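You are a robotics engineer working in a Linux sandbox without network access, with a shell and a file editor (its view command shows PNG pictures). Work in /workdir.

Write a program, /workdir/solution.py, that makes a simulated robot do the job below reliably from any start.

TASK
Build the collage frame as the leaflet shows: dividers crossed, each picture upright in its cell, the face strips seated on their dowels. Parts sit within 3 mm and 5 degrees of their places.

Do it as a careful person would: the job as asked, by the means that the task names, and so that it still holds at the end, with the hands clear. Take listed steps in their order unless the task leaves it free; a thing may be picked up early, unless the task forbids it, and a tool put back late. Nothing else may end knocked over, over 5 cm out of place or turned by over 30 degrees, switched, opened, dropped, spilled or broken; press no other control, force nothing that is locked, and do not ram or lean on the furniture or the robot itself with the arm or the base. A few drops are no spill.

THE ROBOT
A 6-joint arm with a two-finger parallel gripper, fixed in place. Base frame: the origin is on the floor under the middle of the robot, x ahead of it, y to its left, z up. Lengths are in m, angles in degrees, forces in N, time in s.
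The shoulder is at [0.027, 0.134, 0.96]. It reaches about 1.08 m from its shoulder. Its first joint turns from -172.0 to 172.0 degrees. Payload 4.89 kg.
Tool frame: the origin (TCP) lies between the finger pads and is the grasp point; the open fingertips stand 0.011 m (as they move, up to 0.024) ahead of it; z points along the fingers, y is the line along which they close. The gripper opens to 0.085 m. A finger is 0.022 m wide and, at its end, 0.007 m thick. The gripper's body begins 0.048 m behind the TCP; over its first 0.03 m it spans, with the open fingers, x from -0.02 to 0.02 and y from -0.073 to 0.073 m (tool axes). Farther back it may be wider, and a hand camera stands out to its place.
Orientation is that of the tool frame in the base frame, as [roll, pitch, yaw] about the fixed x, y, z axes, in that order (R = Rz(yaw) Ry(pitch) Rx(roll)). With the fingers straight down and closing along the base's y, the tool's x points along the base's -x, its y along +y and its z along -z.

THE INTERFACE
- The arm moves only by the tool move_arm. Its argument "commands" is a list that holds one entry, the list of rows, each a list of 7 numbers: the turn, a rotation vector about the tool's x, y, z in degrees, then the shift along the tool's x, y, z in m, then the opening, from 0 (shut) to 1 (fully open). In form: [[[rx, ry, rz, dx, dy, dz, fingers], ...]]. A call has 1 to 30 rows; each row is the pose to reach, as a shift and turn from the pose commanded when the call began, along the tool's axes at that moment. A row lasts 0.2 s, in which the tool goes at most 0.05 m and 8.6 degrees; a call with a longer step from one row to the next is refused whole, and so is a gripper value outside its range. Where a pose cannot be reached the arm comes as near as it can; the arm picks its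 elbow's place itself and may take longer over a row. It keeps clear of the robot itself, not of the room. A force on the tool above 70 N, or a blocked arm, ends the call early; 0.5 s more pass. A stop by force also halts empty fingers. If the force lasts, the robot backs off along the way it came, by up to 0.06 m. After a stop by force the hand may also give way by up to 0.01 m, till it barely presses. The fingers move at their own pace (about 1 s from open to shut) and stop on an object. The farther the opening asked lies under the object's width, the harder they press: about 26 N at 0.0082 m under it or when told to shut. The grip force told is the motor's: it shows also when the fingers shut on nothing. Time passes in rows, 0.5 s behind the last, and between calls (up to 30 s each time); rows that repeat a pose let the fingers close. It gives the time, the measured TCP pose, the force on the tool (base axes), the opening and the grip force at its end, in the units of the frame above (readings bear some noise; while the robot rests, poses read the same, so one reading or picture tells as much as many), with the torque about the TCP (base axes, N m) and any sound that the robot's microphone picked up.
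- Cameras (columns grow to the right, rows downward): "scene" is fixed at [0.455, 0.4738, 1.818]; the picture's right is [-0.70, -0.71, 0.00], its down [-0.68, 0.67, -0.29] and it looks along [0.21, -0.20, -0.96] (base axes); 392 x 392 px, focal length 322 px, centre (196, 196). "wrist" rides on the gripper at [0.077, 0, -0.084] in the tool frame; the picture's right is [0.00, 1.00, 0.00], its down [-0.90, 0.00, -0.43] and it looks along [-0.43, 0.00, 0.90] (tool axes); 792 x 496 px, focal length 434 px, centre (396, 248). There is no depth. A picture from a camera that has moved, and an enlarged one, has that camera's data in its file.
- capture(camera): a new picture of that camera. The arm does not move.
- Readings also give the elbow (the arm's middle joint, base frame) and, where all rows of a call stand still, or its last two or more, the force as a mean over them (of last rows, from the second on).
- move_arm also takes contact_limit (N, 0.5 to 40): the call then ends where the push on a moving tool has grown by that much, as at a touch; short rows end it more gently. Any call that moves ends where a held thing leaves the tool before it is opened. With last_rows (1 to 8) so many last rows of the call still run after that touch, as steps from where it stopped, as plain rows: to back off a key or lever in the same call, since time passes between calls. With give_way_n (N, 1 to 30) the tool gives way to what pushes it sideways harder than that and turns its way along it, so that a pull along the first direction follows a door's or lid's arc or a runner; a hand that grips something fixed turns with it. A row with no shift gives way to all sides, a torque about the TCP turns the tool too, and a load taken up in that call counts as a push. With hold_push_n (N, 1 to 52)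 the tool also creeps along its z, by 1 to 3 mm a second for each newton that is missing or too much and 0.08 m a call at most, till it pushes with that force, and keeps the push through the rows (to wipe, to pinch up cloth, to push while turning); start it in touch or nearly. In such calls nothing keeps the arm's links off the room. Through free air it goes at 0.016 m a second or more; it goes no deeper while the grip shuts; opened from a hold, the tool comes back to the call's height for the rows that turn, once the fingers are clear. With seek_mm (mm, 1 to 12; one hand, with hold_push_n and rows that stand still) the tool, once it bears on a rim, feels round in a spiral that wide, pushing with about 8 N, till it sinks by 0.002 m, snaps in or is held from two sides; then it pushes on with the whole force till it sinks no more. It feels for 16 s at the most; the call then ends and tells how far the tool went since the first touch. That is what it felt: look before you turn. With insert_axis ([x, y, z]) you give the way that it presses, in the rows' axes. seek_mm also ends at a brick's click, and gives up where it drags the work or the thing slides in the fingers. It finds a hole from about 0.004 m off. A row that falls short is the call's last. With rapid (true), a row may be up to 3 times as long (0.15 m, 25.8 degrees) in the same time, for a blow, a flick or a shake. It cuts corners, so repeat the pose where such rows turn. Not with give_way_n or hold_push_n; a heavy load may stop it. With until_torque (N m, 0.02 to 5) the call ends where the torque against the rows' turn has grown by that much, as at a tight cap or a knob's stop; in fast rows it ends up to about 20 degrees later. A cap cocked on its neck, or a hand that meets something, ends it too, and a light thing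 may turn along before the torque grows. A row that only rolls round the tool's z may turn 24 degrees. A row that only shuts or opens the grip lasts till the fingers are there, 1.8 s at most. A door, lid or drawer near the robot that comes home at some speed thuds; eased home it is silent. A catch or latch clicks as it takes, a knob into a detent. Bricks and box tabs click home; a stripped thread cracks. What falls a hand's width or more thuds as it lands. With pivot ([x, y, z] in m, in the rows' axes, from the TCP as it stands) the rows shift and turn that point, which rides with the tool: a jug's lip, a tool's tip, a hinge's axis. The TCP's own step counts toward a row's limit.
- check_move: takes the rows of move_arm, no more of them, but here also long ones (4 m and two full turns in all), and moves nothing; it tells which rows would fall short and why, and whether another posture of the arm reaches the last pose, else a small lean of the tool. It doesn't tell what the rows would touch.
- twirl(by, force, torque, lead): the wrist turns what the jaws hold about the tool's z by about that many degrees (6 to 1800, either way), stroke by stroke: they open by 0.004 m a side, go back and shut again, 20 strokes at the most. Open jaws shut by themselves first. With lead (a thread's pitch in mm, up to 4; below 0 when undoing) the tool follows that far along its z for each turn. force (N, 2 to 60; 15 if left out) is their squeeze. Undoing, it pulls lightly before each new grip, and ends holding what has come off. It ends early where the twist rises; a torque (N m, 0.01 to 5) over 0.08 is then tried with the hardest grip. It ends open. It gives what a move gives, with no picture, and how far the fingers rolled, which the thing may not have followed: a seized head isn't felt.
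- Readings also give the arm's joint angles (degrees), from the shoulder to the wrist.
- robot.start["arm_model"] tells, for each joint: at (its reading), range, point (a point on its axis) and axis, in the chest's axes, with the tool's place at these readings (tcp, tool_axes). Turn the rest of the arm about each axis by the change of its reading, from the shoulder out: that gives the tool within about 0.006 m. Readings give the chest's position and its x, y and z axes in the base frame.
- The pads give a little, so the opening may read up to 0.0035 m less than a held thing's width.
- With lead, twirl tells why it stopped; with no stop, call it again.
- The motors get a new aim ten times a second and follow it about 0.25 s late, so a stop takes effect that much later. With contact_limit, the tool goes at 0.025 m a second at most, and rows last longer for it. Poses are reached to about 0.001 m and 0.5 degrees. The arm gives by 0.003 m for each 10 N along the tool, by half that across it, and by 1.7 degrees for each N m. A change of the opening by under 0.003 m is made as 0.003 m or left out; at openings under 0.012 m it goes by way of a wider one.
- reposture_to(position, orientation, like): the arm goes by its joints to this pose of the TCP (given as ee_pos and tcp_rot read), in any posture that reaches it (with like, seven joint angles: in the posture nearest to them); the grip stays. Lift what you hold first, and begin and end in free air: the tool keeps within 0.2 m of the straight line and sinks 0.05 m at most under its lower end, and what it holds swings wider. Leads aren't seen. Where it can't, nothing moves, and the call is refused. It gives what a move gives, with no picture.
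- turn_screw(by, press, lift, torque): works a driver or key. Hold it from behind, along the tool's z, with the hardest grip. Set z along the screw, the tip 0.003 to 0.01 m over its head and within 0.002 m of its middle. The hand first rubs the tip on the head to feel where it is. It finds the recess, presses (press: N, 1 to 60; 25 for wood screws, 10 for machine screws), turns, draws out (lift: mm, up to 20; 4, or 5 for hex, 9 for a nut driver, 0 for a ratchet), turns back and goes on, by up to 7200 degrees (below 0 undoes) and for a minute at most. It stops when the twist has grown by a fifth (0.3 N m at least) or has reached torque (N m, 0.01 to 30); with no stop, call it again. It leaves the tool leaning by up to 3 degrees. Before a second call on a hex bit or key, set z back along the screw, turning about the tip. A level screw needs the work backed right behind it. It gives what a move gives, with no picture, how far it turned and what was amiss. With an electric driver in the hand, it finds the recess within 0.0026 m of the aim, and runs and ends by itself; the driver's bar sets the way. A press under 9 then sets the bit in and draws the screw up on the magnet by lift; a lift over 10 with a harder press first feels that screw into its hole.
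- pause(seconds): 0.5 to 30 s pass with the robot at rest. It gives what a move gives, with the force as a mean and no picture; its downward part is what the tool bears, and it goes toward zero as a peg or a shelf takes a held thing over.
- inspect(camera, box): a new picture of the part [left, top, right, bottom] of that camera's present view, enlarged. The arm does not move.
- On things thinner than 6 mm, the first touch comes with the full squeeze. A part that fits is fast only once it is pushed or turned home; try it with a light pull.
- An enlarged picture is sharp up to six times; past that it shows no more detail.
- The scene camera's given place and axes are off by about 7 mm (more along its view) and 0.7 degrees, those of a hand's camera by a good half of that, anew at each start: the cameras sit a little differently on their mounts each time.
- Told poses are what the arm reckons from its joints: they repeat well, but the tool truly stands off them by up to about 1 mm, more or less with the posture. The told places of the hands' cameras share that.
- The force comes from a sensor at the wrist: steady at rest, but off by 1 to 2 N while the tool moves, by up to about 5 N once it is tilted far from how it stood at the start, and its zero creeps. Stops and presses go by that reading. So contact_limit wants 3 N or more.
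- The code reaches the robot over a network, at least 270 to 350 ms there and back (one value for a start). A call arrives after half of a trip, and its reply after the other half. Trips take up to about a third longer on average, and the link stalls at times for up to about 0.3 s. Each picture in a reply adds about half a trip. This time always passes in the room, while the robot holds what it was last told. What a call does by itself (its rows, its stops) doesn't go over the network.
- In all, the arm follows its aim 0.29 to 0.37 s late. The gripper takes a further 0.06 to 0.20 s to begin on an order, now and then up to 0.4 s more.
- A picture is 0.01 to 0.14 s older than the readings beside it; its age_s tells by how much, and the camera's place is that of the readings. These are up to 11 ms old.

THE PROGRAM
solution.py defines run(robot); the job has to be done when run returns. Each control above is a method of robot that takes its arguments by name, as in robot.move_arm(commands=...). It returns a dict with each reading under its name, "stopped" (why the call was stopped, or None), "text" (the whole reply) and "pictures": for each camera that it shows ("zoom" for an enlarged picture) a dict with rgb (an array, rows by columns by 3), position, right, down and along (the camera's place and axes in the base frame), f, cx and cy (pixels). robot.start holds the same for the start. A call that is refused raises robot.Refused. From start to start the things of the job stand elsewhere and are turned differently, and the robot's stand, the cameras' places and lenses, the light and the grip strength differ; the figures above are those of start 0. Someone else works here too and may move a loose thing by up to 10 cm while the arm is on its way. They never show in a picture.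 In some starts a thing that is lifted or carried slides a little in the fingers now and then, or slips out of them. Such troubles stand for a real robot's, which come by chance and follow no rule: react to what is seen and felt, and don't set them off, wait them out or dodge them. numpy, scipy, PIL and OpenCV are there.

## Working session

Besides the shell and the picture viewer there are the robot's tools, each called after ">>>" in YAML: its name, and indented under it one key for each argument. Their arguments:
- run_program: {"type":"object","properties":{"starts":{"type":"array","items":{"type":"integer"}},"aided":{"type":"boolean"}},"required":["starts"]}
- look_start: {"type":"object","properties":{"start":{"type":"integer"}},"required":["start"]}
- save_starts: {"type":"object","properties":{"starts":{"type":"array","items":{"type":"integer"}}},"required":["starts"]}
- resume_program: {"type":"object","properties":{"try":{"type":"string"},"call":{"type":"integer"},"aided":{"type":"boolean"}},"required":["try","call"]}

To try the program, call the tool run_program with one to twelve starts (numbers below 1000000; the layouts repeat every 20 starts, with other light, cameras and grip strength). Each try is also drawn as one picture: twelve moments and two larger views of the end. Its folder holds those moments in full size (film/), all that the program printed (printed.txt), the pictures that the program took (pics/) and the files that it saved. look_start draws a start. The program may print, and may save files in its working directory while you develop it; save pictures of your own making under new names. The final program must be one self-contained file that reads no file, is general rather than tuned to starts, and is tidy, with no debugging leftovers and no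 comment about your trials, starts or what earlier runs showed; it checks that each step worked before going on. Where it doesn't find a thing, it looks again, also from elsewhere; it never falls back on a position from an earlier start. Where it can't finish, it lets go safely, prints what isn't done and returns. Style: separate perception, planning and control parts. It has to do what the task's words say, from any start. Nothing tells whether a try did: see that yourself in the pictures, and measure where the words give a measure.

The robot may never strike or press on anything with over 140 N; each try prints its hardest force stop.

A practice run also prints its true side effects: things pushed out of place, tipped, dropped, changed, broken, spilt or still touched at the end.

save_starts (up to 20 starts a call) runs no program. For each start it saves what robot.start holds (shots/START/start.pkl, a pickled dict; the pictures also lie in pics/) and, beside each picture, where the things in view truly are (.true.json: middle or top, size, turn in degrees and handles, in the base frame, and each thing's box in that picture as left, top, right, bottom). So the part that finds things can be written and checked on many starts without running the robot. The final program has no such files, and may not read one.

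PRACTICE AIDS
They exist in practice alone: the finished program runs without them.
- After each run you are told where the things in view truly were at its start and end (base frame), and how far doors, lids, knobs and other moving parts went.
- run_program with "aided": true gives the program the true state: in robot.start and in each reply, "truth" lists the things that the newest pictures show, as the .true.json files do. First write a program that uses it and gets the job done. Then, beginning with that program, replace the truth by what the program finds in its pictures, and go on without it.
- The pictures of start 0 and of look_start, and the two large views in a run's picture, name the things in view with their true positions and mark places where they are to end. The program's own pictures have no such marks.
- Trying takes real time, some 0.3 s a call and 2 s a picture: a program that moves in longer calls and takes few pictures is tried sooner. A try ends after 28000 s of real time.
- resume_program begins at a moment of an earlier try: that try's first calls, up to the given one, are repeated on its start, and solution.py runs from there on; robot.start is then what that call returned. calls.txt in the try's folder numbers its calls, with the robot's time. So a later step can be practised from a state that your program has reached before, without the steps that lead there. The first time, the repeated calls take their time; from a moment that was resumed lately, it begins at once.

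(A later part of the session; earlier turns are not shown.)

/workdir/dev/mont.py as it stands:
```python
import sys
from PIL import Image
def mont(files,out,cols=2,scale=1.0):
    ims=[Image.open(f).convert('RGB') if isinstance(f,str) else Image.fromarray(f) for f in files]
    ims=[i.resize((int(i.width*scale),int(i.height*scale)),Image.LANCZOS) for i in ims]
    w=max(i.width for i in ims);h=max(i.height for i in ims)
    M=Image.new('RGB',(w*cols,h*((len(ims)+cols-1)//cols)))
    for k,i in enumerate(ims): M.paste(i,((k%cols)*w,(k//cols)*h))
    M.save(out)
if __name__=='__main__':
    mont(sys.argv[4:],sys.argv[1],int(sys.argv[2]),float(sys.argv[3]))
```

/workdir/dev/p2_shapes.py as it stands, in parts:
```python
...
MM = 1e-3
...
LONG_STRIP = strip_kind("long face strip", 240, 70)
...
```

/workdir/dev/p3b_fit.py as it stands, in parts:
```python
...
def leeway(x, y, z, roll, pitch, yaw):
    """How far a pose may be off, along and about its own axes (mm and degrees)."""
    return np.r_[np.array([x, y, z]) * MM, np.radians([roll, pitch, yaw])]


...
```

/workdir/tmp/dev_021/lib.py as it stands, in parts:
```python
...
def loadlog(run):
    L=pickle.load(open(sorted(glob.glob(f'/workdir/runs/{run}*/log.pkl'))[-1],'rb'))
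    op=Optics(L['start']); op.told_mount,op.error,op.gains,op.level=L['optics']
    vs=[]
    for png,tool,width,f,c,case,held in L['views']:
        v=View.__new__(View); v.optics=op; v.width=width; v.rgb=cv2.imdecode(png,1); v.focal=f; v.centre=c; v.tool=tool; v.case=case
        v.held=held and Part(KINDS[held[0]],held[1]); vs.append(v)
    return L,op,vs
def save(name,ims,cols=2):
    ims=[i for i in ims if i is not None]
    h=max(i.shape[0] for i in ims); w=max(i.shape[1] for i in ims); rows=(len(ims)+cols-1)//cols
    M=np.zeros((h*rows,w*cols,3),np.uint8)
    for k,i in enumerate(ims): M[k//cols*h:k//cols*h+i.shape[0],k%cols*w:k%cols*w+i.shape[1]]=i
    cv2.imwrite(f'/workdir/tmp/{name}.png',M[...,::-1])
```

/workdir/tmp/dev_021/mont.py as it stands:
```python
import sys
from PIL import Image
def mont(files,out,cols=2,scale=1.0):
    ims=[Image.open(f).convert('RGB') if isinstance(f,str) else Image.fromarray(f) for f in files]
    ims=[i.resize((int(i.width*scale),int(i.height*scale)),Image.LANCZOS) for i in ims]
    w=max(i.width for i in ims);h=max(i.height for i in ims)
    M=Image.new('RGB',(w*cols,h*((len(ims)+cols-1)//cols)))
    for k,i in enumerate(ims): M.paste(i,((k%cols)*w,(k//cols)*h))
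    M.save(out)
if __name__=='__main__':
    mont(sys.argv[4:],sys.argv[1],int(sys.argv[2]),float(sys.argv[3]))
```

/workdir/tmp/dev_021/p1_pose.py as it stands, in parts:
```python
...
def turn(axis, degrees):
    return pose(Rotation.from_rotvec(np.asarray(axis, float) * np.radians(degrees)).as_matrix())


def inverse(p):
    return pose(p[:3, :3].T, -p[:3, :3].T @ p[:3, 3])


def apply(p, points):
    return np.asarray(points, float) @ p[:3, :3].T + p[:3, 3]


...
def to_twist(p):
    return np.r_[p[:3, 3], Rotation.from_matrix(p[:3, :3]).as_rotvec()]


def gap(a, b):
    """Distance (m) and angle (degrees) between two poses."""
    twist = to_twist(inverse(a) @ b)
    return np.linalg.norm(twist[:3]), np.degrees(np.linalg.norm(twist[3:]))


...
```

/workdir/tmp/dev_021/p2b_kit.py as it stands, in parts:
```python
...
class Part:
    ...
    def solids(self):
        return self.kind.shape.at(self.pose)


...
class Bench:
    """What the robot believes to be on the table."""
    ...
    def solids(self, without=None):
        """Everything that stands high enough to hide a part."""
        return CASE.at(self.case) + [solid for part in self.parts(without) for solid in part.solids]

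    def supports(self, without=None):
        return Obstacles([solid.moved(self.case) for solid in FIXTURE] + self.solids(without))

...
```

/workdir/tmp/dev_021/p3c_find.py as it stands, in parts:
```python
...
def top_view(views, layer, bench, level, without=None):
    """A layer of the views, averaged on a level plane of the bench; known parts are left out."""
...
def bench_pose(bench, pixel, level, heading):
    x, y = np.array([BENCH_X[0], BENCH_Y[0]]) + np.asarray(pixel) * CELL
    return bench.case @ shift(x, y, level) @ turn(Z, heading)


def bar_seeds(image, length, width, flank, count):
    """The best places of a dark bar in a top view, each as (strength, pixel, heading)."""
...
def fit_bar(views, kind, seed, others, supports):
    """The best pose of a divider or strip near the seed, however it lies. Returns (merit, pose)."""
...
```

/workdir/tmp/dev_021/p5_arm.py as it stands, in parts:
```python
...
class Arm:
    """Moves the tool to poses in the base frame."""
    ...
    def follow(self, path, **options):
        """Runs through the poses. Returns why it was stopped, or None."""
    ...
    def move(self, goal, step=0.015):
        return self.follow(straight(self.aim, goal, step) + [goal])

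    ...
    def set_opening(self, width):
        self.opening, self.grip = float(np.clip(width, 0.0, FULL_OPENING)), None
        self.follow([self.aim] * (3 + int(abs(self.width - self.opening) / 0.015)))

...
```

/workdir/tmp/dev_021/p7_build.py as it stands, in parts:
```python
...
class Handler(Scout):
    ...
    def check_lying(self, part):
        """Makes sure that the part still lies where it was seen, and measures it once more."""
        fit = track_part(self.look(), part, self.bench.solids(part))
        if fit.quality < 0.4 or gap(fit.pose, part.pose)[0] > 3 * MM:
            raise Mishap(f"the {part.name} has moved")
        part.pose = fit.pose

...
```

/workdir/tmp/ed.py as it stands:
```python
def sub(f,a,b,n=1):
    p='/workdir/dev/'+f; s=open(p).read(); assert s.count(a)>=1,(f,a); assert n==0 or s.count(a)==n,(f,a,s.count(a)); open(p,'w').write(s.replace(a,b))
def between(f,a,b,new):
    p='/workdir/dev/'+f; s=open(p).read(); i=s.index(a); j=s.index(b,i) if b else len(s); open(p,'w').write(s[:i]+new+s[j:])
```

View /workdir/tmp/a.png

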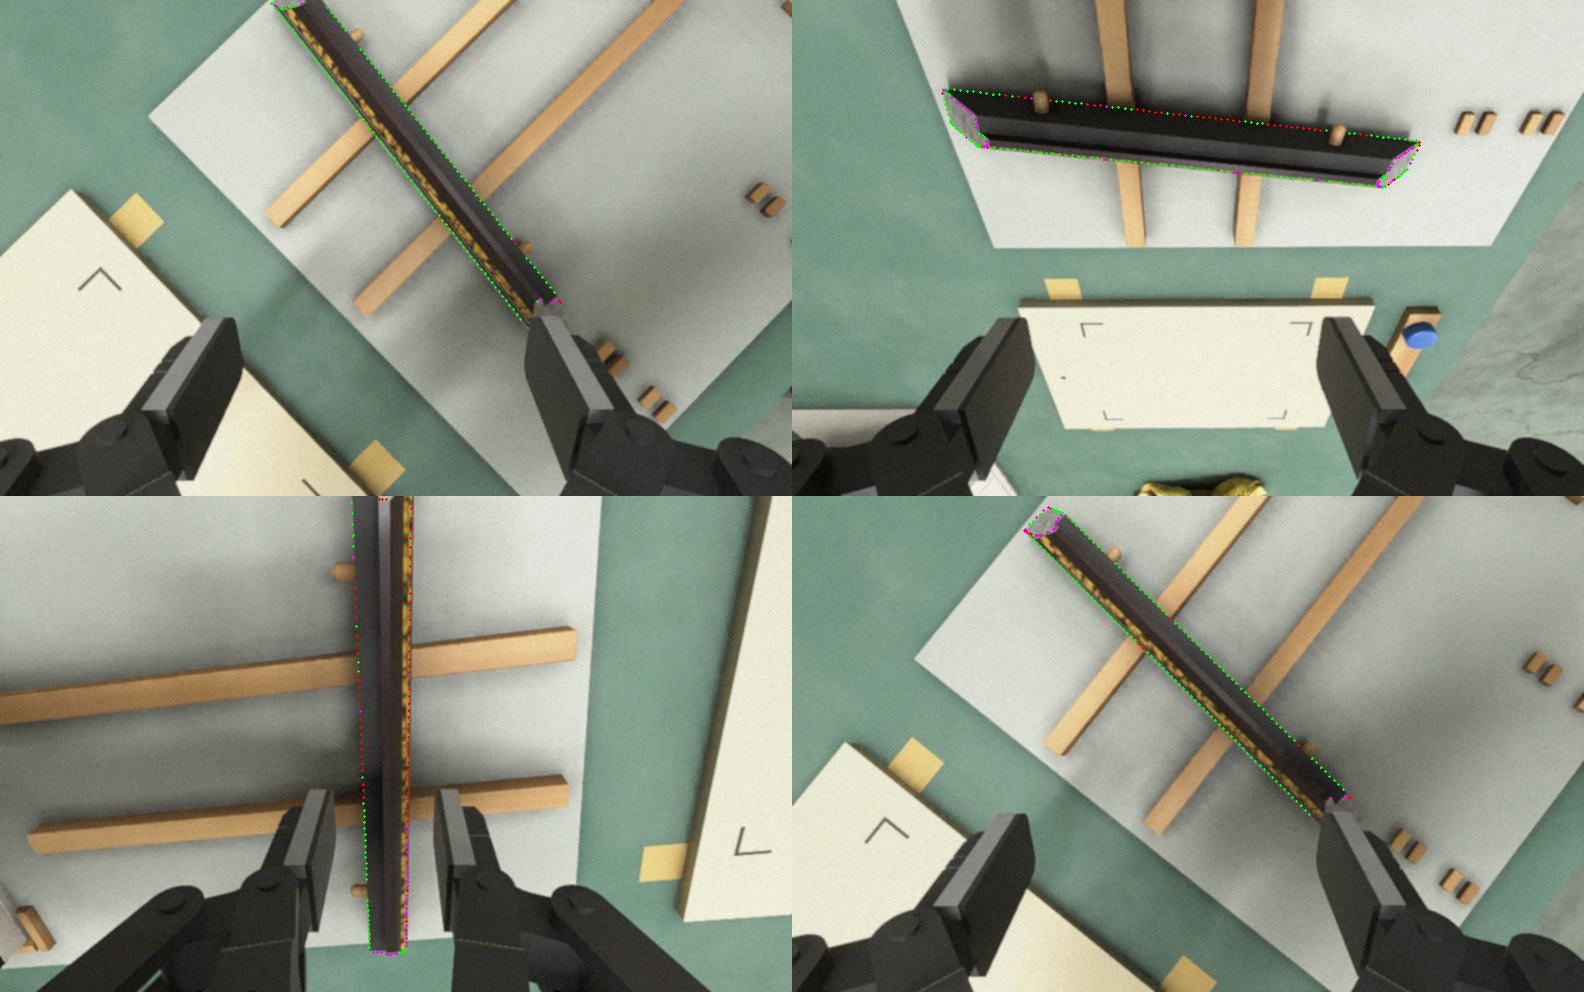

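```bash
cd /workdir; grep -h -B1 -A1 "lying v[0-9]* q0\.[0-5]" runs/02[01]_start*/events.txt | grep -v "^--" | cut -c1-110 | paste - - - | awk '{print}' | sed 's/  */ /g' | cut -c1-260; cat > tmp/a.py <<'E'
exec(open('/workdir/dev/lib.py').read())
L,op,V=loadlog('021_start11')
b=Bench(V[177].case)
for pl in b.places[:-1]: pl.filled=True
b.places[-1].kind=LONG_STRIP
views=V[179:183]
for level in (6,-3,-14):
    image=top_view(views,'darkness',b,level*MM)
    for s,pixel,heading in bar_seeds(image,.215,.016,.028,3):
        seed=bench_pose(b,pixel,level*MM,heading); t=time.time()
        m,p=fit_bar(views,LONG_STRIP,seed,b.solids(),b.supports())
        print(level,round(s,2),(inverse(b.case)@seed)[:3,3],heading,'->',round(m,2),to_twist(inverse(b.case)@p)/leeway(1,1,1,1,1,1),round(time.time()-t,1))
save('a',[v.rgb for v in views],2)
E
python3 tmp/a.py
```

```text
[334 774s] PICK teal picture cost 0.0 open 72 [0.0, 0.0, 21.97, 0.0, 0.0, 90.0]	[337 783s] lying v89 q0.47 [-0.4, -0.24, -0.09, -0.01, 0.01, -0.07]	[339 788s] feel False [-0.3, 0.4, 0.3] [0.4, -0.3, -0.1]
[773 1819s] PICK long face strip cost 0.0 open 32 [0.0, 19.48, 0.0, 0.0, 127.28, 127.28]	[776 1827s] lying v200 q0.41 [-0.09, 0.11, 0.13, -0.01, 0.01, -0.16]	[777 1831s] feel False [0.2, 0.2, 0.5] [0.3, 0.5, -0.5]
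[830 1955s] PICK long face strip cost 0.0 open 32 [0.0, 19.48, 0.0, 0.0, 127.28, 127.28]	[833 1963s] lying v224 q0.35 [-0.08, 0.03, 0.21, 0.02, 0.21, -0.11]	[833 1963s] MISHAP the long face strip has moved
[880 2067s] PICK long face strip cost 0.0 open 32 [0.0, 19.48, 0.0, 0.0, 127.28, 127.28]	[883 2075s] lying v246 q0.41 [-0.06, 0.06, 0.15, -0.01, 0.17, -0.11]	[884 2079s] feel False [0.1, -0.0, -0.4] [-0.1, 0.2, -0.5]
[281 628s] PICK blue picture cost 0.0 open 72 [0.0, 0.0, 21.97, 0.0, 0.0, 90.0]	[284 632s] lying v85 q0.02 [0.01, 0.2, 0.01, 0.0, 0.0, -0.0]	[284 632s] MISHAP the blue picture has moved
[619 1397s] PICK long face strip cost 0.0 open 32 [0.0, 19.48, 0.0, 0.0, 127.28, 127.28]	[622 1406s] lying v184 q0.58 [-0.37, 0.53, -0.12, -0.03, 0.12, -0.35]	[623 1410s] feel False [-0.2, 0.1, 0.1] [0.0, 0.3, 0.3]
[646 1473s] PICK long face strip cost 0.0 open 44 [34.0, 0.0, 20.29, 0.0, 0.0, 180.0]	[649 1480s] lying v193 q0.00 [0.0, -0.01, -0.0, -0.0, 0.0, -0.0]	[649 1480s] MISHAP the long face strip has moved
6 0.87 [-0.0007  0.3388  0.006 ] 174.0 -> 0.67 [  0.3396 342.388    5.4743   7.4815 122.8076 124.6118] 1.0
6 0.58 [-0.015  0.117  0.006] 0.0 -> 0.25 [ -27.9389  114.7979   19.5401    0.9648   28.6481 -177.1406] 0.4
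6 0.38 [0.215  0.0942 0.006 ] 74.0 -> 0.08 [ 219.942    91.0214   10.0029 -103.5371  133.7743  -12.3721] 0.4
-3 0.9 [ 0.0032  0.3383 -0.003 ] 174.0 -> 0.67 [  0.4612 342.3719   5.4472   7.5823 122.822  124.7169] 1.1
-3 0.61 [-0.009  0.109 -0.003] 0.0 -> 0.21 [ -18.8245  104.8529    8.3053    0.9141   19.7171 -178.4523] 0.3
-3 0.39 [ 0.2244  0.0832 -0.003 ] 74.0 -> 0.09 [ 228.3806   80.6767    1.4973 -103.3848  134.1769  -15.7614] 0.3
-14 0.89 [ 0.0054  0.3401 -0.014 ] 174.0 -> 0.67 [  0.3784 342.4046   5.226    7.4338 122.6539 124.6915] 1.0
-14 0.64 [-0.001  0.101 -0.014] 0.0 -> 0.1 [ 17.4022 106.6975 -13.795   88.1981  -0.0896  -0.2844] 0.2
-14 0.38 [-0.1019  0.3488 -0.014 ] 178.0 -> 0.08 [-102.1475  356.0386  -18.3016    6.4693  107.1685  138.3188] 0.7
```

```bash
cd /workdir; sed -n '/\[136 /,/\[215 /p' runs/021_start12/events.txt | cut -c1-170; echo; sed -n '/\[[5-7][0-9] /,/\[136 /p' runs/021_start16/events.txt | cut -c1-170 | head -30;  sed -n '/\[223 /,/\[300 /p' runs/021_start16/events.txt | cut -c1-170; ls runs/021_start12 runs/021_start12/film
```

```text
[136 303s]  again short divider [43, 44] ('short divider', 0.73, [21.86, 441.89, -26.99, -92.4, -1.73, 1.82], 'TRUE d[0.1, 0.1, 0.4] dyaw -0.1 tilt 90/92.4')
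[136 303s]  detour None
[136 303s]  slide [-0.0, 12.0, 0.0]
[138 309s]   lying v45 q0.88 [0.04, -0.02, 0.03, 0.01, 0.11, 0.1]
[140 316s]   feel True [0.4, -0.1, 4.8] [0.6, 0.0, -0.5]
[147 334s]  again short divider [46, 47] ('short divider', 0.89, [21.14, 453.88, -26.59, -93.52, -1.66, 1.94], 'TRUE d[-0.2, 0.1, 0.0] dyaw -0.2 tilt 90/93.5')
[147 334s] PICK short divider cost 0.0 open 26 [0.0, -23.57, 0.0, 90.0, 0.0, 0.0]
[150 341s]   lying v48 q0.89 [-0.08, 0.11, 0.15, 0.0, 0.14, 0.01]
[151 345s]   feel False [-0.5, -0.3, 1.1] [0.1, 0.9, 2.1]
[154 349s]  upswing [-80.0, -250.0, 190.0, 24.68, -75.68, -126.02] 1.0
[158 366s]   close False 0.0011
[160 373s]   close False 0.0011
[160 373s] MISHAP the short divider did not topple in the fingers
[172 395s]  again blue picture [51, 53, 50] ('blue picture', 0.91, [-33.76, -379.77, -10.53, -0.48, -1.08, -89.88], 'TRUE d[0.3, -0.4, 0.0] dyaw -0.0 tilt 0/1.1')
[172 395s]  again teal picture [51, 52, 50, 53] ('teal picture', 0.79, [-33.98, -190.15, -10.39, 1.97, -0.04, -89.61], 'TRUE d[0.2, 0.0, -0.1] dyaw -0.3 tilt 0/1.8')
[172 395s]  again green picture [51, 53, 50, 52] ('green picture', 0.81, [-54.93, -292.0, -10.14, -1.28, 0.06, 109.85], 'TRUE d[0.3, -0.2, -0.3] dyaw 0.3 tilt 0/1.2')
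[172 395s]  again red picture [50, 53, 51] ('red picture', 0.89, [-157.83, -367.75, -10.18, 1.52, 2.41, 84.9], 'TRUE d[0.4, -0.6, -0.1] dyaw 1.2 tilt 0/2.5')
[172 395s]  again purple picture [50, 52] ('purple picture', 0.94, [-209.82, -206.31, -12.12, 11.76, -11.02, -103.09], 'TRUE d[-1.0, 0.8, -1.1] dyaw 0.5 tilt 14/14.1')
[172 395s]  again pink picture [52, 53, 50, 51] ('pink picture', 0.79, [34.89, -312.83, -10.5, 0.94, -1.34, -174.9], 'TRUE d[0.5, -0.2, -0.1] dyaw 0.0 tilt 0/1.1')
[172 395s]  again brown picture [52, 50, 51, 53] ('brown picture', 0.81, [-107.75, -191.25, -10.48, 1.56, -0.55, 145.28], 'TRUE d[-0.1, -0.0, 0.1] dyaw -0.2 tilt 0/1.2')
[172 395s] stock 13 missing ['short divider']
[203 452s] stock 14 missing []
[207 465s]  again short divider [69, 70] ('short divider', 0.87, [-69.14, -260.29, -13.19, 37.95, 7.99, 22.09], 'TRUE d[-0.5, 0.1, 0.8] dyaw 0.1 tilt 38/38.5')
[207 465s]  detour (np.float64(6.4), [-93.0, -240.0, -13.0, 0.0, 0.0, 0.0])
[207 465s] PICK short divider cost 6.4 open 8 [-38.5, 0.0, 25.48, 0.0, 0.0, 0.0]
[210 476s]   lying v71 q0.73 [-0.15, 0.15, -0.04, -0.04, 0.07, 0.14]
[211 480s]   feel False [0.6, -0.0, -0.3] [-0.3, 1.2, 1.0]
[215 490s]   feel True [0.0, 0.6, 3.4] [0.1, 0.2, -0.7]

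[50 122s]  again long divider [22, 23] ('long divider', 0.91, [-140.18, 0.2, -12.2, -0.19, -0.22, 89.96], 'TRUE d[-0.1, -0.1, -0.1] dyaw -0.1 tilt 0/0.3')
[50 122s] PICK long divider cost 0.0 open 16 [-24.5, 0.0, 21.48, 0.0, 0.0, 0.0]
[53 130s]   lying v24 q0.77 [0.19, -0.05, 0.02, 0.06, 0.0, 0.12]
[54 135s]   feel False [0.4, -0.1, -0.4] [-0.8, -0.1, -0.2]
[57 139s]   held v25 q0.82 [-0.06, -0.16, 0.0, 0.01, 0.0, -0.04] w3.8 at [-139.62, 0.37, 12.14] TRUE d[-0.7, -0.3, 0.5] dyaw -0.0 tilt 0/0.4
[59 145s]   feel True [-0.4, 0.2, 5.3] [-0.2, 0.3, 1.0]
[60 147s]   levelled [-24.56, -0.14, 21.68]
[61 147s]   held v26 q0.84 [-0.02, -0.01, 0.0, 0.0, -0.0, -0.02] w3.8 at [36.28, 0.4, 16.84] TRUE d[-0.5, -0.6, 0.7] dyaw -0.1 tilt 0/0.0
[61 147s]   case v26 q0.99 [-0.21, 0.19, 0.16, -0.02, 0.04, -0.01]
[63 154s]   line_up False [1.5, 0.5]
[64 156s]   feel False [0.2, -0.2, -0.2] [0.2, 0.7, 0.4]
[64 156s]   height -0.2
[71 171s]   case v27 q0.98 [0.28, -0.22, -0.24, -0.05, -0.04, -0.02]
[71 171s]   seat v27 q0.69 [0.13, -0.17, -0.0, 1.37, -0.03, -0.0] TRUE d[-0.9, -0.0, 0.6] dyaw -0.1 tilt 0/1.4
[71 171s]   height 0.1
[71 171s] SEATED long divider
[76 179s]  again long divider [29, 30] ('long divider', 0.8, [-220.23, 38.16, -22.28, -77.52, -64.75, 54.84], 'TRUE d[-1.1, 0.0, 0.1] dyaw -0.0 tilt 102/95.7')
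[76 179s] PICK long divider cost 1.2 open 21 [0.0, -23.57, 0.0, 90.0, 0.0, 0.0]
[79 188s]   lying v31 q0.83 [0.34, -0.33, 0.33, -0.02, 0.08, 0.02]
[80 192s]   feel False [-0.1, -0.2, 0.2] [-0.2, 1.1, -1.6]
[83 196s]  upswing [-80.0, -250.0, 190.0, 8.97, -87.33, -145.44] 1.0
[87 211s]   close False 0.0
[89 219s]   close False 0.0
[89 219s] MISHAP the long divider did not topple in the fingers
[101 242s]  again red picture [33, 36, 35] ('red picture', 0.86, [-207.35, -252.0, -11.66, 6.16, -12.8, -60.6], 'TRUE d[-0.3, 0.2, -0.7] dyaw -0.4 tilt 14/13.6')
[101 242s]  again blue picture [36, 33, 34, 35] ('blue picture', 0.83, [-115.23, -297.72, -9.45, -1.4, -1.13, -31.45], 'TRUE d[-0.5, -0.2, -1.0] dyaw 0.4 tilt 0/1.8')
[101 242s]  again teal picture [34, 35, 33, 36] ('teal picture', 0.83, [19.29, -166.37, -9.93, 1.7, 2.11, -165.32], 'TRUE d[0.1, 0.2, -0.5] dyaw -0.7 tilt 0/1.9')
[101 242s]  again purple picture [34, 36, 33, 35] ('purple picture', 0.95, [-29.73, -299.83, -10.0, -0.75, 0.13, 79.88], 'TRUE d[-0.0, -0.2, -0.5] dyaw 0.0 tilt 0/0.7')
[101 242s] stock 16 missing []
[106 252s]  again long divider [37, 38] ('long divider', 0.93, [-84.26, -231.04, -17.33, -85.07, -9.5, 10.19], 'TRUE d[-0.4, 0.0, -0.1] dyaw 0.3 tilt 90/85.5')
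[223 524s]  again short divider [64, 65] ('short divider', 0.89, [-214.93, 217.06, -21.09, -78.83, -59.3, 48.93], 'TRUE d[-0.9, 0.4, 0.5] dyaw 0.1 tilt 102/94.6')
[223 524s]  detour (np.float64(1.5), [-117.0, -180.0, -18.0, -41.77, -100.84, 100.84])
[223 524s] PICK short divider cost 1.5 open 26 [-24.0, -23.57, 0.0, 90.0, 0.0, 0.0]
[226 533s]   lying v66 q0.83 [0.1, -0.11, 0.2, -0.01, -0.05, 0.08]
[227 537s]   feel False [0.2, 0.2, -0.2] [-1.0, 0.1, -0.5]
[228 544s]   close False 0.0
[228 544s] MISHAP the fingers did not close on the short divider
[240 568s]  again short divider [69, 68, 70, 67] ('short divider', 0.74, [-220.47, 219.15, -22.2, 73.41, 45.75, 59.64], 'TRUE d[-0.4, 0.3, -0.4] dyaw -0.2 tilt 102/81.6')
[240 568s] stock 14 missing []
[245 576s]  again short divider [71, 72] ('short divider', 0.89, [-220.43, 218.88, -21.93, -75.32, -56.63, 49.85], 'TRUE d[-0.4, 0.6, -0.7] dyaw -0.2 tilt 102/90.3')
[245 576s] PICK short divider cost 1.4 open 21 [-4.0, -23.57, 0.0, 90.0, 0.0, 0.0]
[248 584s]   lying v73 q0.72 [0.25, -0.25, 0.18, -0.01, -0.01, 0.07]
[249 589s]   feel False [0.6, -0.0, 0.0] [0.0, 0.3, -0.5]
[250 591s]   close False 0.0
[250 591s] MISHAP the fingers did not close on the short divider
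[262 616s]  again short divider [77, 74, 75, 76] ('short divider', 0.65, [-225.99, 220.93, -24.68, 66.7, 40.23, 61.57], 'TRUE d[-0.8, -0.5, 1.1] dyaw 0.2 tilt 102/73.4')
[262 616s] stock 14 missing []
[267 624s]  again short divider [78, 79] ('short divider', 0.85, [-226.09, 221.06, -24.39, -87.55, -63.75, 43.81], 'TRUE d[-0.7, -0.6, 0.8] dyaw 0.3 tilt 102/104.3')
[267 624s]  detour (np.float64(2.0), [-117.0, -180.0, -18.0, -41.77, -100.84, 100.84])
[267 624s] PICK short divider cost 2.0 open 26 [32.0, -23.57, 0.0, 0.0, 127.28, -127.28]
[270 633s]   lying v80 q0.87 [-0.36, -0.15, -0.2, 0.01, -0.07, -0.06]
[271 637s]   feel False [0.2, -0.2, 0.3] [-0.4, 0.5, -1.1]
[275 649s]   feel False [-0.0, 0.5, 0.6] [-0.4, 0.6, 0.8]
[277 653s]  PUT [-117.0, -180.0, -18.0, -41.77, -100.84, 100.84]
[282 663s]  again short divider [81, 82] ('short divider', 1.02, [-117.3, -179.91, -17.68, -40.87, -98.34, 102.34], 'TRUE d[-0.3, 0.2, 0.0] dyaw 0.1 tilt 90/87.7')
[282 663s] PICK short divider cost 0.0 open 26 [0.0, -23.57, 0.0, 0.0, 127.28, -127.28]
[285 671s]   lying v83 q0.94 [-0.04, 0.23, 0.14, -0.01, 0.08, -0.12]
[286 675s]   feel False [0.1, -0.4, 0.8] [-0.8, -0.7, 1.2]
[289 680s]  upswing [-80.0, -250.0, 190.0, -60.82, -14.4, 24.06] -1.0
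[296 707s]   feel True [0.4, -0.1, 2.9] [0.1, 0.9, 0.3]
[300 715s]  STOOD
runs/021_start12:
calls.txt
events.txt
film
film.png
log.pkl
pics
printed.txt
solution.py

runs/021_start12/film:
00_0s.png
01_42s.png
02_110s.png
03_159s.png
04_225s.png
05_321s.png
06_501s.png
07_687s.png
08_895s.png
09_1047s.png
10_1229s.png
11_1419s.png
```

```bash
cd /workdir; sed -n '/\[106 /,/\[150 /p' runs/021_start16/events.txt | cut -c1-170 | head -12; sed -n '150,163p' runs/021_start12/calls.txt | cut -c1-200; sed -n '80,92p' runs/021_start16/calls.txt | cut -c1-200; cat dev/mini.py dev/d_exp.py dev/build.py; grep -c . runs/021_start12/printed.txt
```

```text
[106 252s]  again long divider [37, 38] ('long divider', 0.93, [-84.26, -231.04, -17.33, -85.07, -9.5, 10.19], 'TRUE d[-0.4, 0.0, -0.1] dyaw 0.3 tilt 90/85.5')
[106 252s] PICK long divider cost 0.0 open 26 [0.0, -23.57, 0.0, 90.0, 0.0, 0.0]
[109 260s]   lying v39 q0.68 [-0.05, 0.14, -0.01, -0.0, -0.0, 0.14]
[110 264s]   feel True [0.3, 0.1, 1.3] [0.2, 0.4, 0.0]
[113 269s]  upswing [-80.0, -250.0, 190.0, 8.97, -87.33, -145.44] 1.0
[120 294s]   feel True [0.1, -0.1, 3.2] [0.0, 1.0, -0.4]
[124 301s]  STOOD
[129 312s]  again long divider [41, 42] ('long divider', 0.91, [-68.56, -240.46, -12.85, -2.57, 0.12, 0.23], 'TRUE d[-0.1, 0.4, 0.4] dyaw -0.3 tilt 0/2.6')
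[129 312s] PICK long divider cost 0.0 open 16 [-24.5, 0.0, 21.48, 0.0, 0.0, 0.0]
[132 320s]   lying v43 q0.71 [0.07, 0.42, 0.0, 0.0, -0.01, 0.05]
[133 324s]   feel False [0.2, 0.1, -0.5] [0.6, 1.2, -1.2]
[135 328s]    stopped: stopped in row 6: the held thing left the tool; th [0.2, 1.2, -1.2]
150 344.9 s move_arm
151 347.2 s move_arm
152 349.3 s move_arm
153 349.6 s capture
154 355.8 s move_arm
155 361.5 s move_arm
156 363.4 s move_arm
157 365.7 s move_arm
158 371.4 s move_arm
159 373.0 s move_arm
160 374.5 s move_arm
161 376.4 s move_arm
162 377.5 s move_arm
163 381.0 s move_arm
80 194.2 s move_arm
81 196.5 s move_arm
82 196.9 s capture
83 201.0 s move_arm
84 206.8 s move_arm
85 208.9 s move_arm
86 211.2 s move_arm
87 217.1 s move_arm
88 218.7 s move_arm
89 220.3 s move_arm
90 222.4 s move_arm
91 223.6 s move_arm
92 227.2 s move_arm
import numpy as np, pickle
from scipy.spatial.transform import Rotation as Rot
def Rof(r): return Rot.from_euler('xyz', r['tcp_rot'], degrees=True).as_matrix()
def down(yaw=0, pitch=0, roll=0):
    return Rot.from_euler('z',yaw,degrees=True).as_matrix()@Rot.from_euler('y',-pitch,degrees=True).as_matrix()@Rot.from_euler('x',roll,degrees=True).as_matrix()@np.diag([-1.,1,-1])
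class Arm:
    def __init__(s,robot):
        s.r=robot; s.last=robot.start; s.p=np.array(s.last['ee_pos']); s.R=Rof(s.last); s.g=1.0; s.log=[]
    def go(s,p,R=None,g=None,step=0.04,**kw):
        p=np.array(p,float); R=s.R if R is None else R; g=s.g if g is None else g
        d=s.R.T@(p-s.p); rv=Rot.from_matrix(s.R.T@R).as_rotvec(degrees=True)
        n=int(max(1,np.ceil(np.linalg.norm(d)/step),np.ceil(np.linalg.norm(rv)/8)))
        if n>28:
            s.go((p+s.p)/2,s.R@Rot.from_rotvec(rv/2,degrees=True).as_matrix(),g,step,**kw); return s.go(p,R,g,step,**kw)
        rows=[[*(rv*k/n),*(d*k/n),g] for k in list(range(1,n+1))+[n]]
        s.last=s.r.move_arm(commands=[[list(map(float,x)) for x in rows]],**kw)
        s.p,s.R,s.g=p,R,g
        print('go',np.round(p,4),'err mm',np.round((np.array(s.last['ee_pos'])-p)*1e3,2),'rot',np.round(Rot.from_matrix(R.T@Rof(s.last)).as_rotvec(degrees=True),2),s.last['stopped'],s.last['time_s'],s.last['joint angles'],list(s.last.get('pictures',{})))
        return s.last
def run(robot):
    sc=Scout(robot); a=sc.arm; rng=np.random.default_rng(0)
    goal=shift(0.76,0.13,0.85)@hand_turn(90,0); sc.travel(goal)
    def err(g): return np.r_[(a.tool-g)[:3,3]*1e3,np.degrees(to_twist(a.tool@inverse(g))[3:])]
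    def show(name,E):
        E=np.array(E); print(name)
        for c in range(6): print('  ','xyzrpw'[c],' '.join('%5.1f'%v for v in E[:,c]))
    E=[];F=[]
    for k in range(10):
        g=goal@from_twist(np.r_[rng.uniform(-2e-3,2e-3,3),np.radians(rng.uniform(-.6,.6,3))])
        try: r=robot.reposture_to(position=g[:3,3].tolist(),orientation=Rotation.from_matrix(g[:3,:3]).as_euler('xyz',degrees=True).tolist())
        except robot.Refused as e: print(e); continue
        a.note(r); E.append(err(g))
        if k==0: print(r['text'][:400])
        if k%2: a.feel(raised(a.tool,-.014),step=.002); F.append(err(raised(g,-.014)))
    show('reposture',E); show('then down',F)
    sc.travel(goal); E=[]
    for b in (2,2,2,2,2,-2,-2,-2,4,4,4):
        t=a.tool; C=lambda x,y:t@turn(X,x)@turn(Y,y)
        a.follow([C(0,0),C(3,0),C(3,0),C(3,b),C(3,b),C(0,b),C(0,b),C(0,0),C(0,0)]); E.append(err(goal))
    show('loops',E)
#!/usr/bin/env python3
import glob,sys
src=''.join(open(f).read() for f in sorted(glob.glob('/workdir/dev/p[0-9]*.py'))).rstrip()+'\n'
for extra in sys.argv[1:]: src+='\n\n'+open('/workdir/dev/'+extra).read()
open('/workdir/solution.py','w').write(src); compile(src,'solution.py','exec'); print(len(src.splitlines()),'lines')
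4
```

```bash
cd /workdir; cat > tmp/e1.py <<'E'
exec(open('/workdir/tmp/ed.py').read())
sub('p7_build.py','fit.quality < 0.4 or gap(fit.pose, part.pose)','fit.quality < 0.25 or gap(fit.pose, part.pose)')
E
python3 tmp/e1.py; cat > dev/d_exp.py <<'E'
def run(robot):
    a=Arm(robot); a.opening=0.0; ims=[]
    def snap():
        r=robot.capture(camera='wrist'); ims.append(r['pictures']['wrist']['rgb'])
        print(a.width,[(t['centre'],t['tilt'],t['yaw']) for t in r.get('truth',[]) if 'divider' in t['name'] and t['centre'][2]>.8],a.tool[:3,3].round(4))
    print(a.tool.round(3)); snap()
    for w in (.015,.018,.022):
        a.set_opening(w); snap()
    a.set_opening(0); snap()
    cv2.imwrite('m.png',np.vstack([np.hstack([i[150:] for i in ims[k:k+2]]) for k in (0,2)])[...,::-1])
E
python3 dev/build.py d_exp.py
```

```text
1968 lines
```

>>> resume_program:
  try: "021_start12"
  call: 155
  aided: true

```text
start 12: the program ran to its end; ended at 372 s after 9 calls; force stops 0; side effects: collage divider is still touched; picture: runs/022_start12/film.png
truly, at the start (base frame, m): long divider middle [0.525, 0.168, 0.756], turned -90.0 degrees; long divider middle [0.485, 0.168, 0.756], turned -90.0 degrees; short divider middle [0.687, 0.61, 0.742], turned -178.0 degrees; short divider middle [0.48, 0.448, 0.756], turned -90.0 degrees; picture block middle [0.63, -0.212, 0.758], turned -90.0 degrees; picture block middle [0.802, -0.104, 0.756], turned -117.0 degrees; picture block middle [0.609, -0.124, 0.758], turned 110.0 degrees; picture block middle [0.741, -0.001, 0.758], turned -63.0 degrees; picture block middle [0.506, -0.2, 0.758], turned 86.0 degrees; picture block middle [0.63, -0.022, 0.758], turned -90.0 degrees; picture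 block middle [0.453, -0.037, 0.755], turned -103.0 degrees; picture block middle [0.556, -0.023, 0.758], turned 145.0 degrees; picture block middle [0.699, -0.145, 0.758], turned -175.0 degrees; long face strip middle [0.665, 0.356, 0.764], turned 0.0 degrees; short face strip middle [0.665, 0.424, 0.764], turned 0.0 degrees; long face strip middle [0.665, 0.56, 0.764], turned 0.0 degrees
truly, at the end (base frame, m): long divider middle [0.639, 0.168, 0.762], turned -90.0 degrees; long divider middle [0.689, 0.168, 0.762], turned -90.0 degrees; short divider middle [0.597, -0.099, 0.947], turned -143.0 degrees; short divider middle [0.664, 0.137, 0.762], turned 180.0 degrees; picture block middle [0.63, -0.212, 0.758], turned -90.0 degrees; picture block middle [0.802, -0.104, 0.756], turned -116.0 degrees; picture block middle [0.609, -0.124, 0.758], turned 110.0 degrees; picture block middle [0.741, -0.001, 0.758], turned -63.0 degrees; picture block middle [0.63, -0.022, 0.758], turned -90.0 degrees; picture block middle [0.453, -0.037, 0.755], turned -103.0 degrees; picture block middle [0.556, -0.023, 0.758], turned 145.0 degrees; picture block middle [0.699, -0.145, 0.758], turned -175.0 degrees; long face strip middle [0.665, 0.356, 0.764], turned 0.0 degrees; short face strip middle [0.665, 0.424, 0.764], turned 0.0 degrees; long face strip middle [0.665, 0.56, 0.764], turned 0.0 degrees; short face strip middle [0.665, 0.492, 0.764], turned 0.0 degrees
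[[-0.808  0.277 -0.52   0.584]
 [-0.589 -0.379  0.713 -0.082]
 [ 0.     0.883  0.469  0.958]
 [ 0.     0.     0.     1.   ]]
0.014 [([0.572, -0.065, 0.969], 31, -144.0)] [ 0.5838 -0.0822  0.9581]
0.0149 [([0.593, -0.094, 0.942], 123, -143.0)] [ 0.5838 -0.0823  0.9579]
0.0181 [([0.593, -0.094, 0.94], 118, -143.0)] [ 0.5838 -0.0823  0.9579]
0.0219 [([0.593, -0.093, 0.939], 116, -143.0)] [ 0.5838 -0.0823  0.9579]
0.0011 [([0.597, -0.099, 0.947], 117, -143.0)] [ 0.5838 -0.0823  0.9579]
```

```bash
cd /workdir; cat > dev/d_exp.py <<'E'
def run(robot):
    a=Arm(robot); a.opening=0.0; top=a.tool
    def snap(tag):
        r=robot.capture(camera='wrist')
        print(tag,a.width,[((apply(inverse(a.tool),t['centre'])*1e3).round(1),t['tilt']) for t in r.get('truth',[]) if 'divider' in t['name'] and t['centre'][2]>.8],round(np.degrees(np.arcsin(a.tool[2,2])),1))
    at=lambda d:top@turn(X,(28-d)*np.sign(top[2,1]))
    a.move(at(13)); snap('tilted')
    a.set_opening(.018); snap('open')
    a.follow([at(d) for d in np.arange(13.5,23.1,.5)]); snap('on')
    a.set_opening(0); snap('shut')
E
python3 dev/build.py d_exp.py
```

```text
1968 lines
```

>>> resume_program:
  try: "021_start12"
  call: 155
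  aided: true

```text
start 12: the program ran to its end; ended at 374 s after 8 calls; force stops 0; side effects: collage divider is still touched; picture: runs/023_start12/film.png
truly, at the start (base frame, m): long divider middle [0.525, 0.168, 0.756], turned -90.0 degrees; long divider middle [0.485, 0.168, 0.756], turned -90.0 degrees; short divider middle [0.687, 0.61, 0.742], turned -178.0 degrees; short divider middle [0.48, 0.448, 0.756], turned -90.0 degrees; picture block middle [0.63, -0.212, 0.758], turned -90.0 degrees; picture block middle [0.802, -0.104, 0.756], turned -117.0 degrees; picture block middle [0.609, -0.124, 0.758], turned 110.0 degrees; picture block middle [0.741, -0.001, 0.758], turned -63.0 degrees; picture block middle [0.506, -0.2, 0.758], turned 86.0 degrees; picture block middle [0.63, -0.022, 0.758], turned -90.0 degrees; picture block middle [0.453, -0.037, 0.755], turned -103.0 degrees; picture block middle [0.556, -0.023, 0.758], turned 145.0 degrees; picture block middle [0.699, -0.145, 0.758], turned -175.0 degrees; long face strip middle [0.665, 0.356, 0.764], turned 0.0 degrees; short face strip middle [0.665, 0.424, 0.764], turned 0.0 degrees; long face strip middle [0.665, 0.56, 0.764], turned 0.0 degrees
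truly, at the end (base frame, m): long divider middle [0.639, 0.168, 0.762], turned -90.0 degrees; long divider middle [0.689, 0.168, 0.762], turned -90.0 degrees; short divider middle [0.577, -0.071, 0.963], turned -144.0 degrees; short divider middle [0.664, 0.137, 0.762], turned 180.0 degrees; picture block middle [0.63, -0.212, 0.758], turned -90.0 degrees; picture block middle [0.802, -0.104, 0.756], turned -116.0 degrees; picture block middle [0.609, -0.124, 0.758], turned 110.0 degrees; picture block middle [0.741, -0.001, 0.758], turned -63.0 degrees; picture block middle [0.63, -0.022, 0.758], turned -90.0 degrees; picture block middle [0.453, -0.037, 0.755], turned -103.0 degrees; picture block middle [0.556, -0.023, 0.758], turned 145.0 degrees; picture block middle [0.699, -0.145, 0.758], turned -175.0 degrees; long face strip middle [0.665, 0.356, 0.764], turned 0.0 degrees; short face strip middle [0.665, 0.424, 0.764], turned 0.0 degrees; long face strip middle [0.665, 0.56, 0.764], turned 0.0 degrees; short face strip middle [0.665, 0.492, 0.764], turned 0.0 degrees
tilted 0.014 [(array([-0.3, -0. , 22.7]), 17)] 13.0
open 0.0181 [(array([-0.8, -7.1, 13.1]), 104)] 13.1
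on 0.0181 [(array([-0.7, -6.9, 13.3]), 114)] 22.9
shut 0.0041 [(array([-1.2, -0.2, 13.1]), 113)] 22.9
```

>>> resume_program:
  try: "021_start16"
  call: 84
  aided: true

```text
start 16: the program ran to its end; ended at 220 s after 8 calls; force stops 0; side effects: collage divider is still touched; picture: runs/024_start16/film.png
truly, at the start (base frame, m): long divider middle [0.575, 0.218, 0.756], turned -90.0 degrees; long divider middle [0.494, 0.256, 0.746], turned 77.0 degrees; short divider middle [0.565, 0.498, 0.756], turned -90.0 degrees; short divider middle [0.5, 0.435, 0.748], turned 70.0 degrees; picture block middle [0.6, -0.08, 0.758], turned -31.0 degrees; picture block middle [0.82, 0.02, 0.758], turned -3.0 degrees; picture block middle [0.857, -0.058, 0.756], turned -123.0 degrees; picture block middle [0.7, -0.218, 0.757], turned 109.0 degrees; picture block middle [0.508, -0.034, 0.756], turned -62.0 degrees; picture block middle [0.735, 0.052, 0.758], turned -166.0 degrees; picture block middle [0.686, -0.082, 0.758], turned 80.0 degrees; picture block middle [0.505, 0.068, 0.756], turned 100.0 degrees; picture block middle [0.776, -0.165, 0.758], turned -76.0 degrees; long face strip middle [0.715, 0.406, 0.764], turned 0.0 degrees; short face strip middle [0.715, 0.474, 0.764], turned 0.0 degrees; long face strip middle [0.64, 0.628, 0.764], turned 10.0 degrees
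truly, at the end (base frame, m): long divider middle [0.739, 0.218, 0.762], turned -90.0 degrees; long divider middle [0.638, -0.049, 0.951], turned 13.0 degrees; short divider middle [0.565, 0.498, 0.756], turned -90.0 degrees; short divider middle [0.5, 0.435, 0.748], turned 70.0 degrees; picture block middle [0.6, -0.08, 0.758], turned -31.0 degrees; picture block middle [0.82, 0.02, 0.758], turned -3.0 degrees; picture block middle [0.857, -0.058, 0.756], turned -123.0 degrees; picture block middle [0.508, -0.034, 0.756], turned -62.0 degrees; picture block middle [0.735, 0.052, 0.758], turned -166.0 degrees; picture block middle [0.686, -0.082, 0.758], turned 80.0 degrees; picture block middle [0.505, 0.068, 0.756], turned 100.0 degrees; picture block middle [0.776, -0.165, 0.758], turned -76.0 degrees; long face strip middle [0.715, 0.406, 0.764], turned 0.0 degrees; short face strip middle [0.715, 0.474, 0.764], turned 0.0 degrees; long face strip middle [0.64, 0.628, 0.764], turned 10.0 degrees; short face strip middle [0.715, 0.542, 0.764], turned 0.0 degrees
tilted 0.0141 [(array([ 0.2, -0.5, 22. ]), 6)] 13.0
open 0.0179 [(array([ 0.2, -2.4, 21.5]), 14)] 13.0
on 0.0179 [(array([ 0.1, -7.5, -8.5]), 114)] 23.0
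shut 0.0045 [(array([  0.5,   0.1, -18.5]), 113)] 23.0
```

```bash
cd /workdir; cat > dev/d_exp.py <<'E'
def run(robot):
    a=Arm(robot); a.opening=0.0; top=a.tool
    def snap(tag):
        r=robot.capture(camera='wrist')
        print(tag,a.width,[((apply(inverse(a.tool),t['centre'])*1e3).round(1),t['tilt']) for t in r.get('truth',[]) if 'divider' in t['name'] and t['centre'][2]>.8],round(np.degrees(np.arcsin(a.tool[2,2])),1))
    at=lambda d:top@turn(X,(28-d)*np.sign(top[2,1]))
    a.move(at(7)); snap('tilted')
    for peak in (18,21,24):
        a.set_opening(.018); snap('open')
        a.follow([at(d) for d in (peak-7,peak-4,peak-2,peak-1,peak,peak,peak-7,7,7)]); snap('on')
        a.set_opening(0); snap('shut')
        if a.width<.008: break
E
python3 dev/build.py d_exp.py
```

```text
1970 lines
```

>>> resume_program:
  try: "021_start16"
  call: 84
  aided: true

```text
start 16: the program ran to its end; ended at 219 s after 8 calls; force stops 0; side effects: collage divider is still touched; picture: runs/025_start16/film.png
truly, at the start (base frame, m): long divider middle [0.575, 0.218, 0.756], turned -90.0 degrees; long divider middle [0.494, 0.256, 0.746], turned 77.0 degrees; short divider middle [0.565, 0.498, 0.756], turned -90.0 degrees; short divider middle [0.5, 0.435, 0.748], turned 70.0 degrees; picture block middle [0.6, -0.08, 0.758], turned -31.0 degrees; picture block middle [0.82, 0.02, 0.758], turned -3.0 degrees; picture block middle [0.857, -0.058, 0.756], turned -123.0 degrees; picture block middle [0.7, -0.218, 0.757], turned 109.0 degrees; picture block middle [0.508, -0.034, 0.756], turned -62.0 degrees; picture block middle [0.735, 0.052, 0.758], turned -166.0 degrees; picture block middle [0.686, -0.082, 0.758], turned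 80.0 degrees; picture block middle [0.505, 0.068, 0.756], turned 100.0 degrees; picture block middle [0.776, -0.165, 0.758], turned -76.0 degrees; long face strip middle [0.715, 0.406, 0.764], turned 0.0 degrees; short face strip middle [0.715, 0.474, 0.764], turned 0.0 degrees; long face strip middle [0.64, 0.628, 0.764], turned 10.0 degrees
truly, at the end (base frame, m): long divider middle [0.739, 0.218, 0.762], turned -90.0 degrees; long divider middle [0.634, -0.025, 0.959], turned 12.0 degrees; short divider middle [0.565, 0.498, 0.756], turned -90.0 degrees; short divider middle [0.5, 0.435, 0.748], turned 70.0 degrees; picture block middle [0.6, -0.08, 0.758], turned -31.0 degrees; picture block middle [0.82, 0.02, 0.758], turned -3.0 degrees; picture block middle [0.857, -0.058, 0.756], turned -123.0 degrees; picture block middle [0.508, -0.034, 0.756], turned -62.0 degrees; picture block middle [0.735, 0.052, 0.758], turned -166.0 degrees; picture block middle [0.686, -0.082, 0.758], turned 80.0 degrees; picture block middle [0.505, 0.068, 0.756], turned 100.0 degrees; picture block middle [0.776, -0.165, 0.758], turned -76.0 degrees; long face strip middle [0.715, 0.406, 0.764], turned 0.0 degrees; short face strip middle [0.715, 0.474, 0.764], turned 0.0 degrees; long face strip middle [0.64, 0.628, 0.764], turned 10.0 degrees; short face strip middle [0.715, 0.542, 0.764], turned 0.0 degrees
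tilted 0.0141 [(array([ 0.3, -0.2, 21.8]), 0)] 6.9
open 0.0179 [(array([ 0.2, -2.1, 21.6]), 8)] 6.9
on 0.0179 [(array([ 0.5, -7.3,  7.7]), 98)] 7.1
shut 0.0035 [(array([-0.3, -0.2,  7.3]), 97)] 7.1
```

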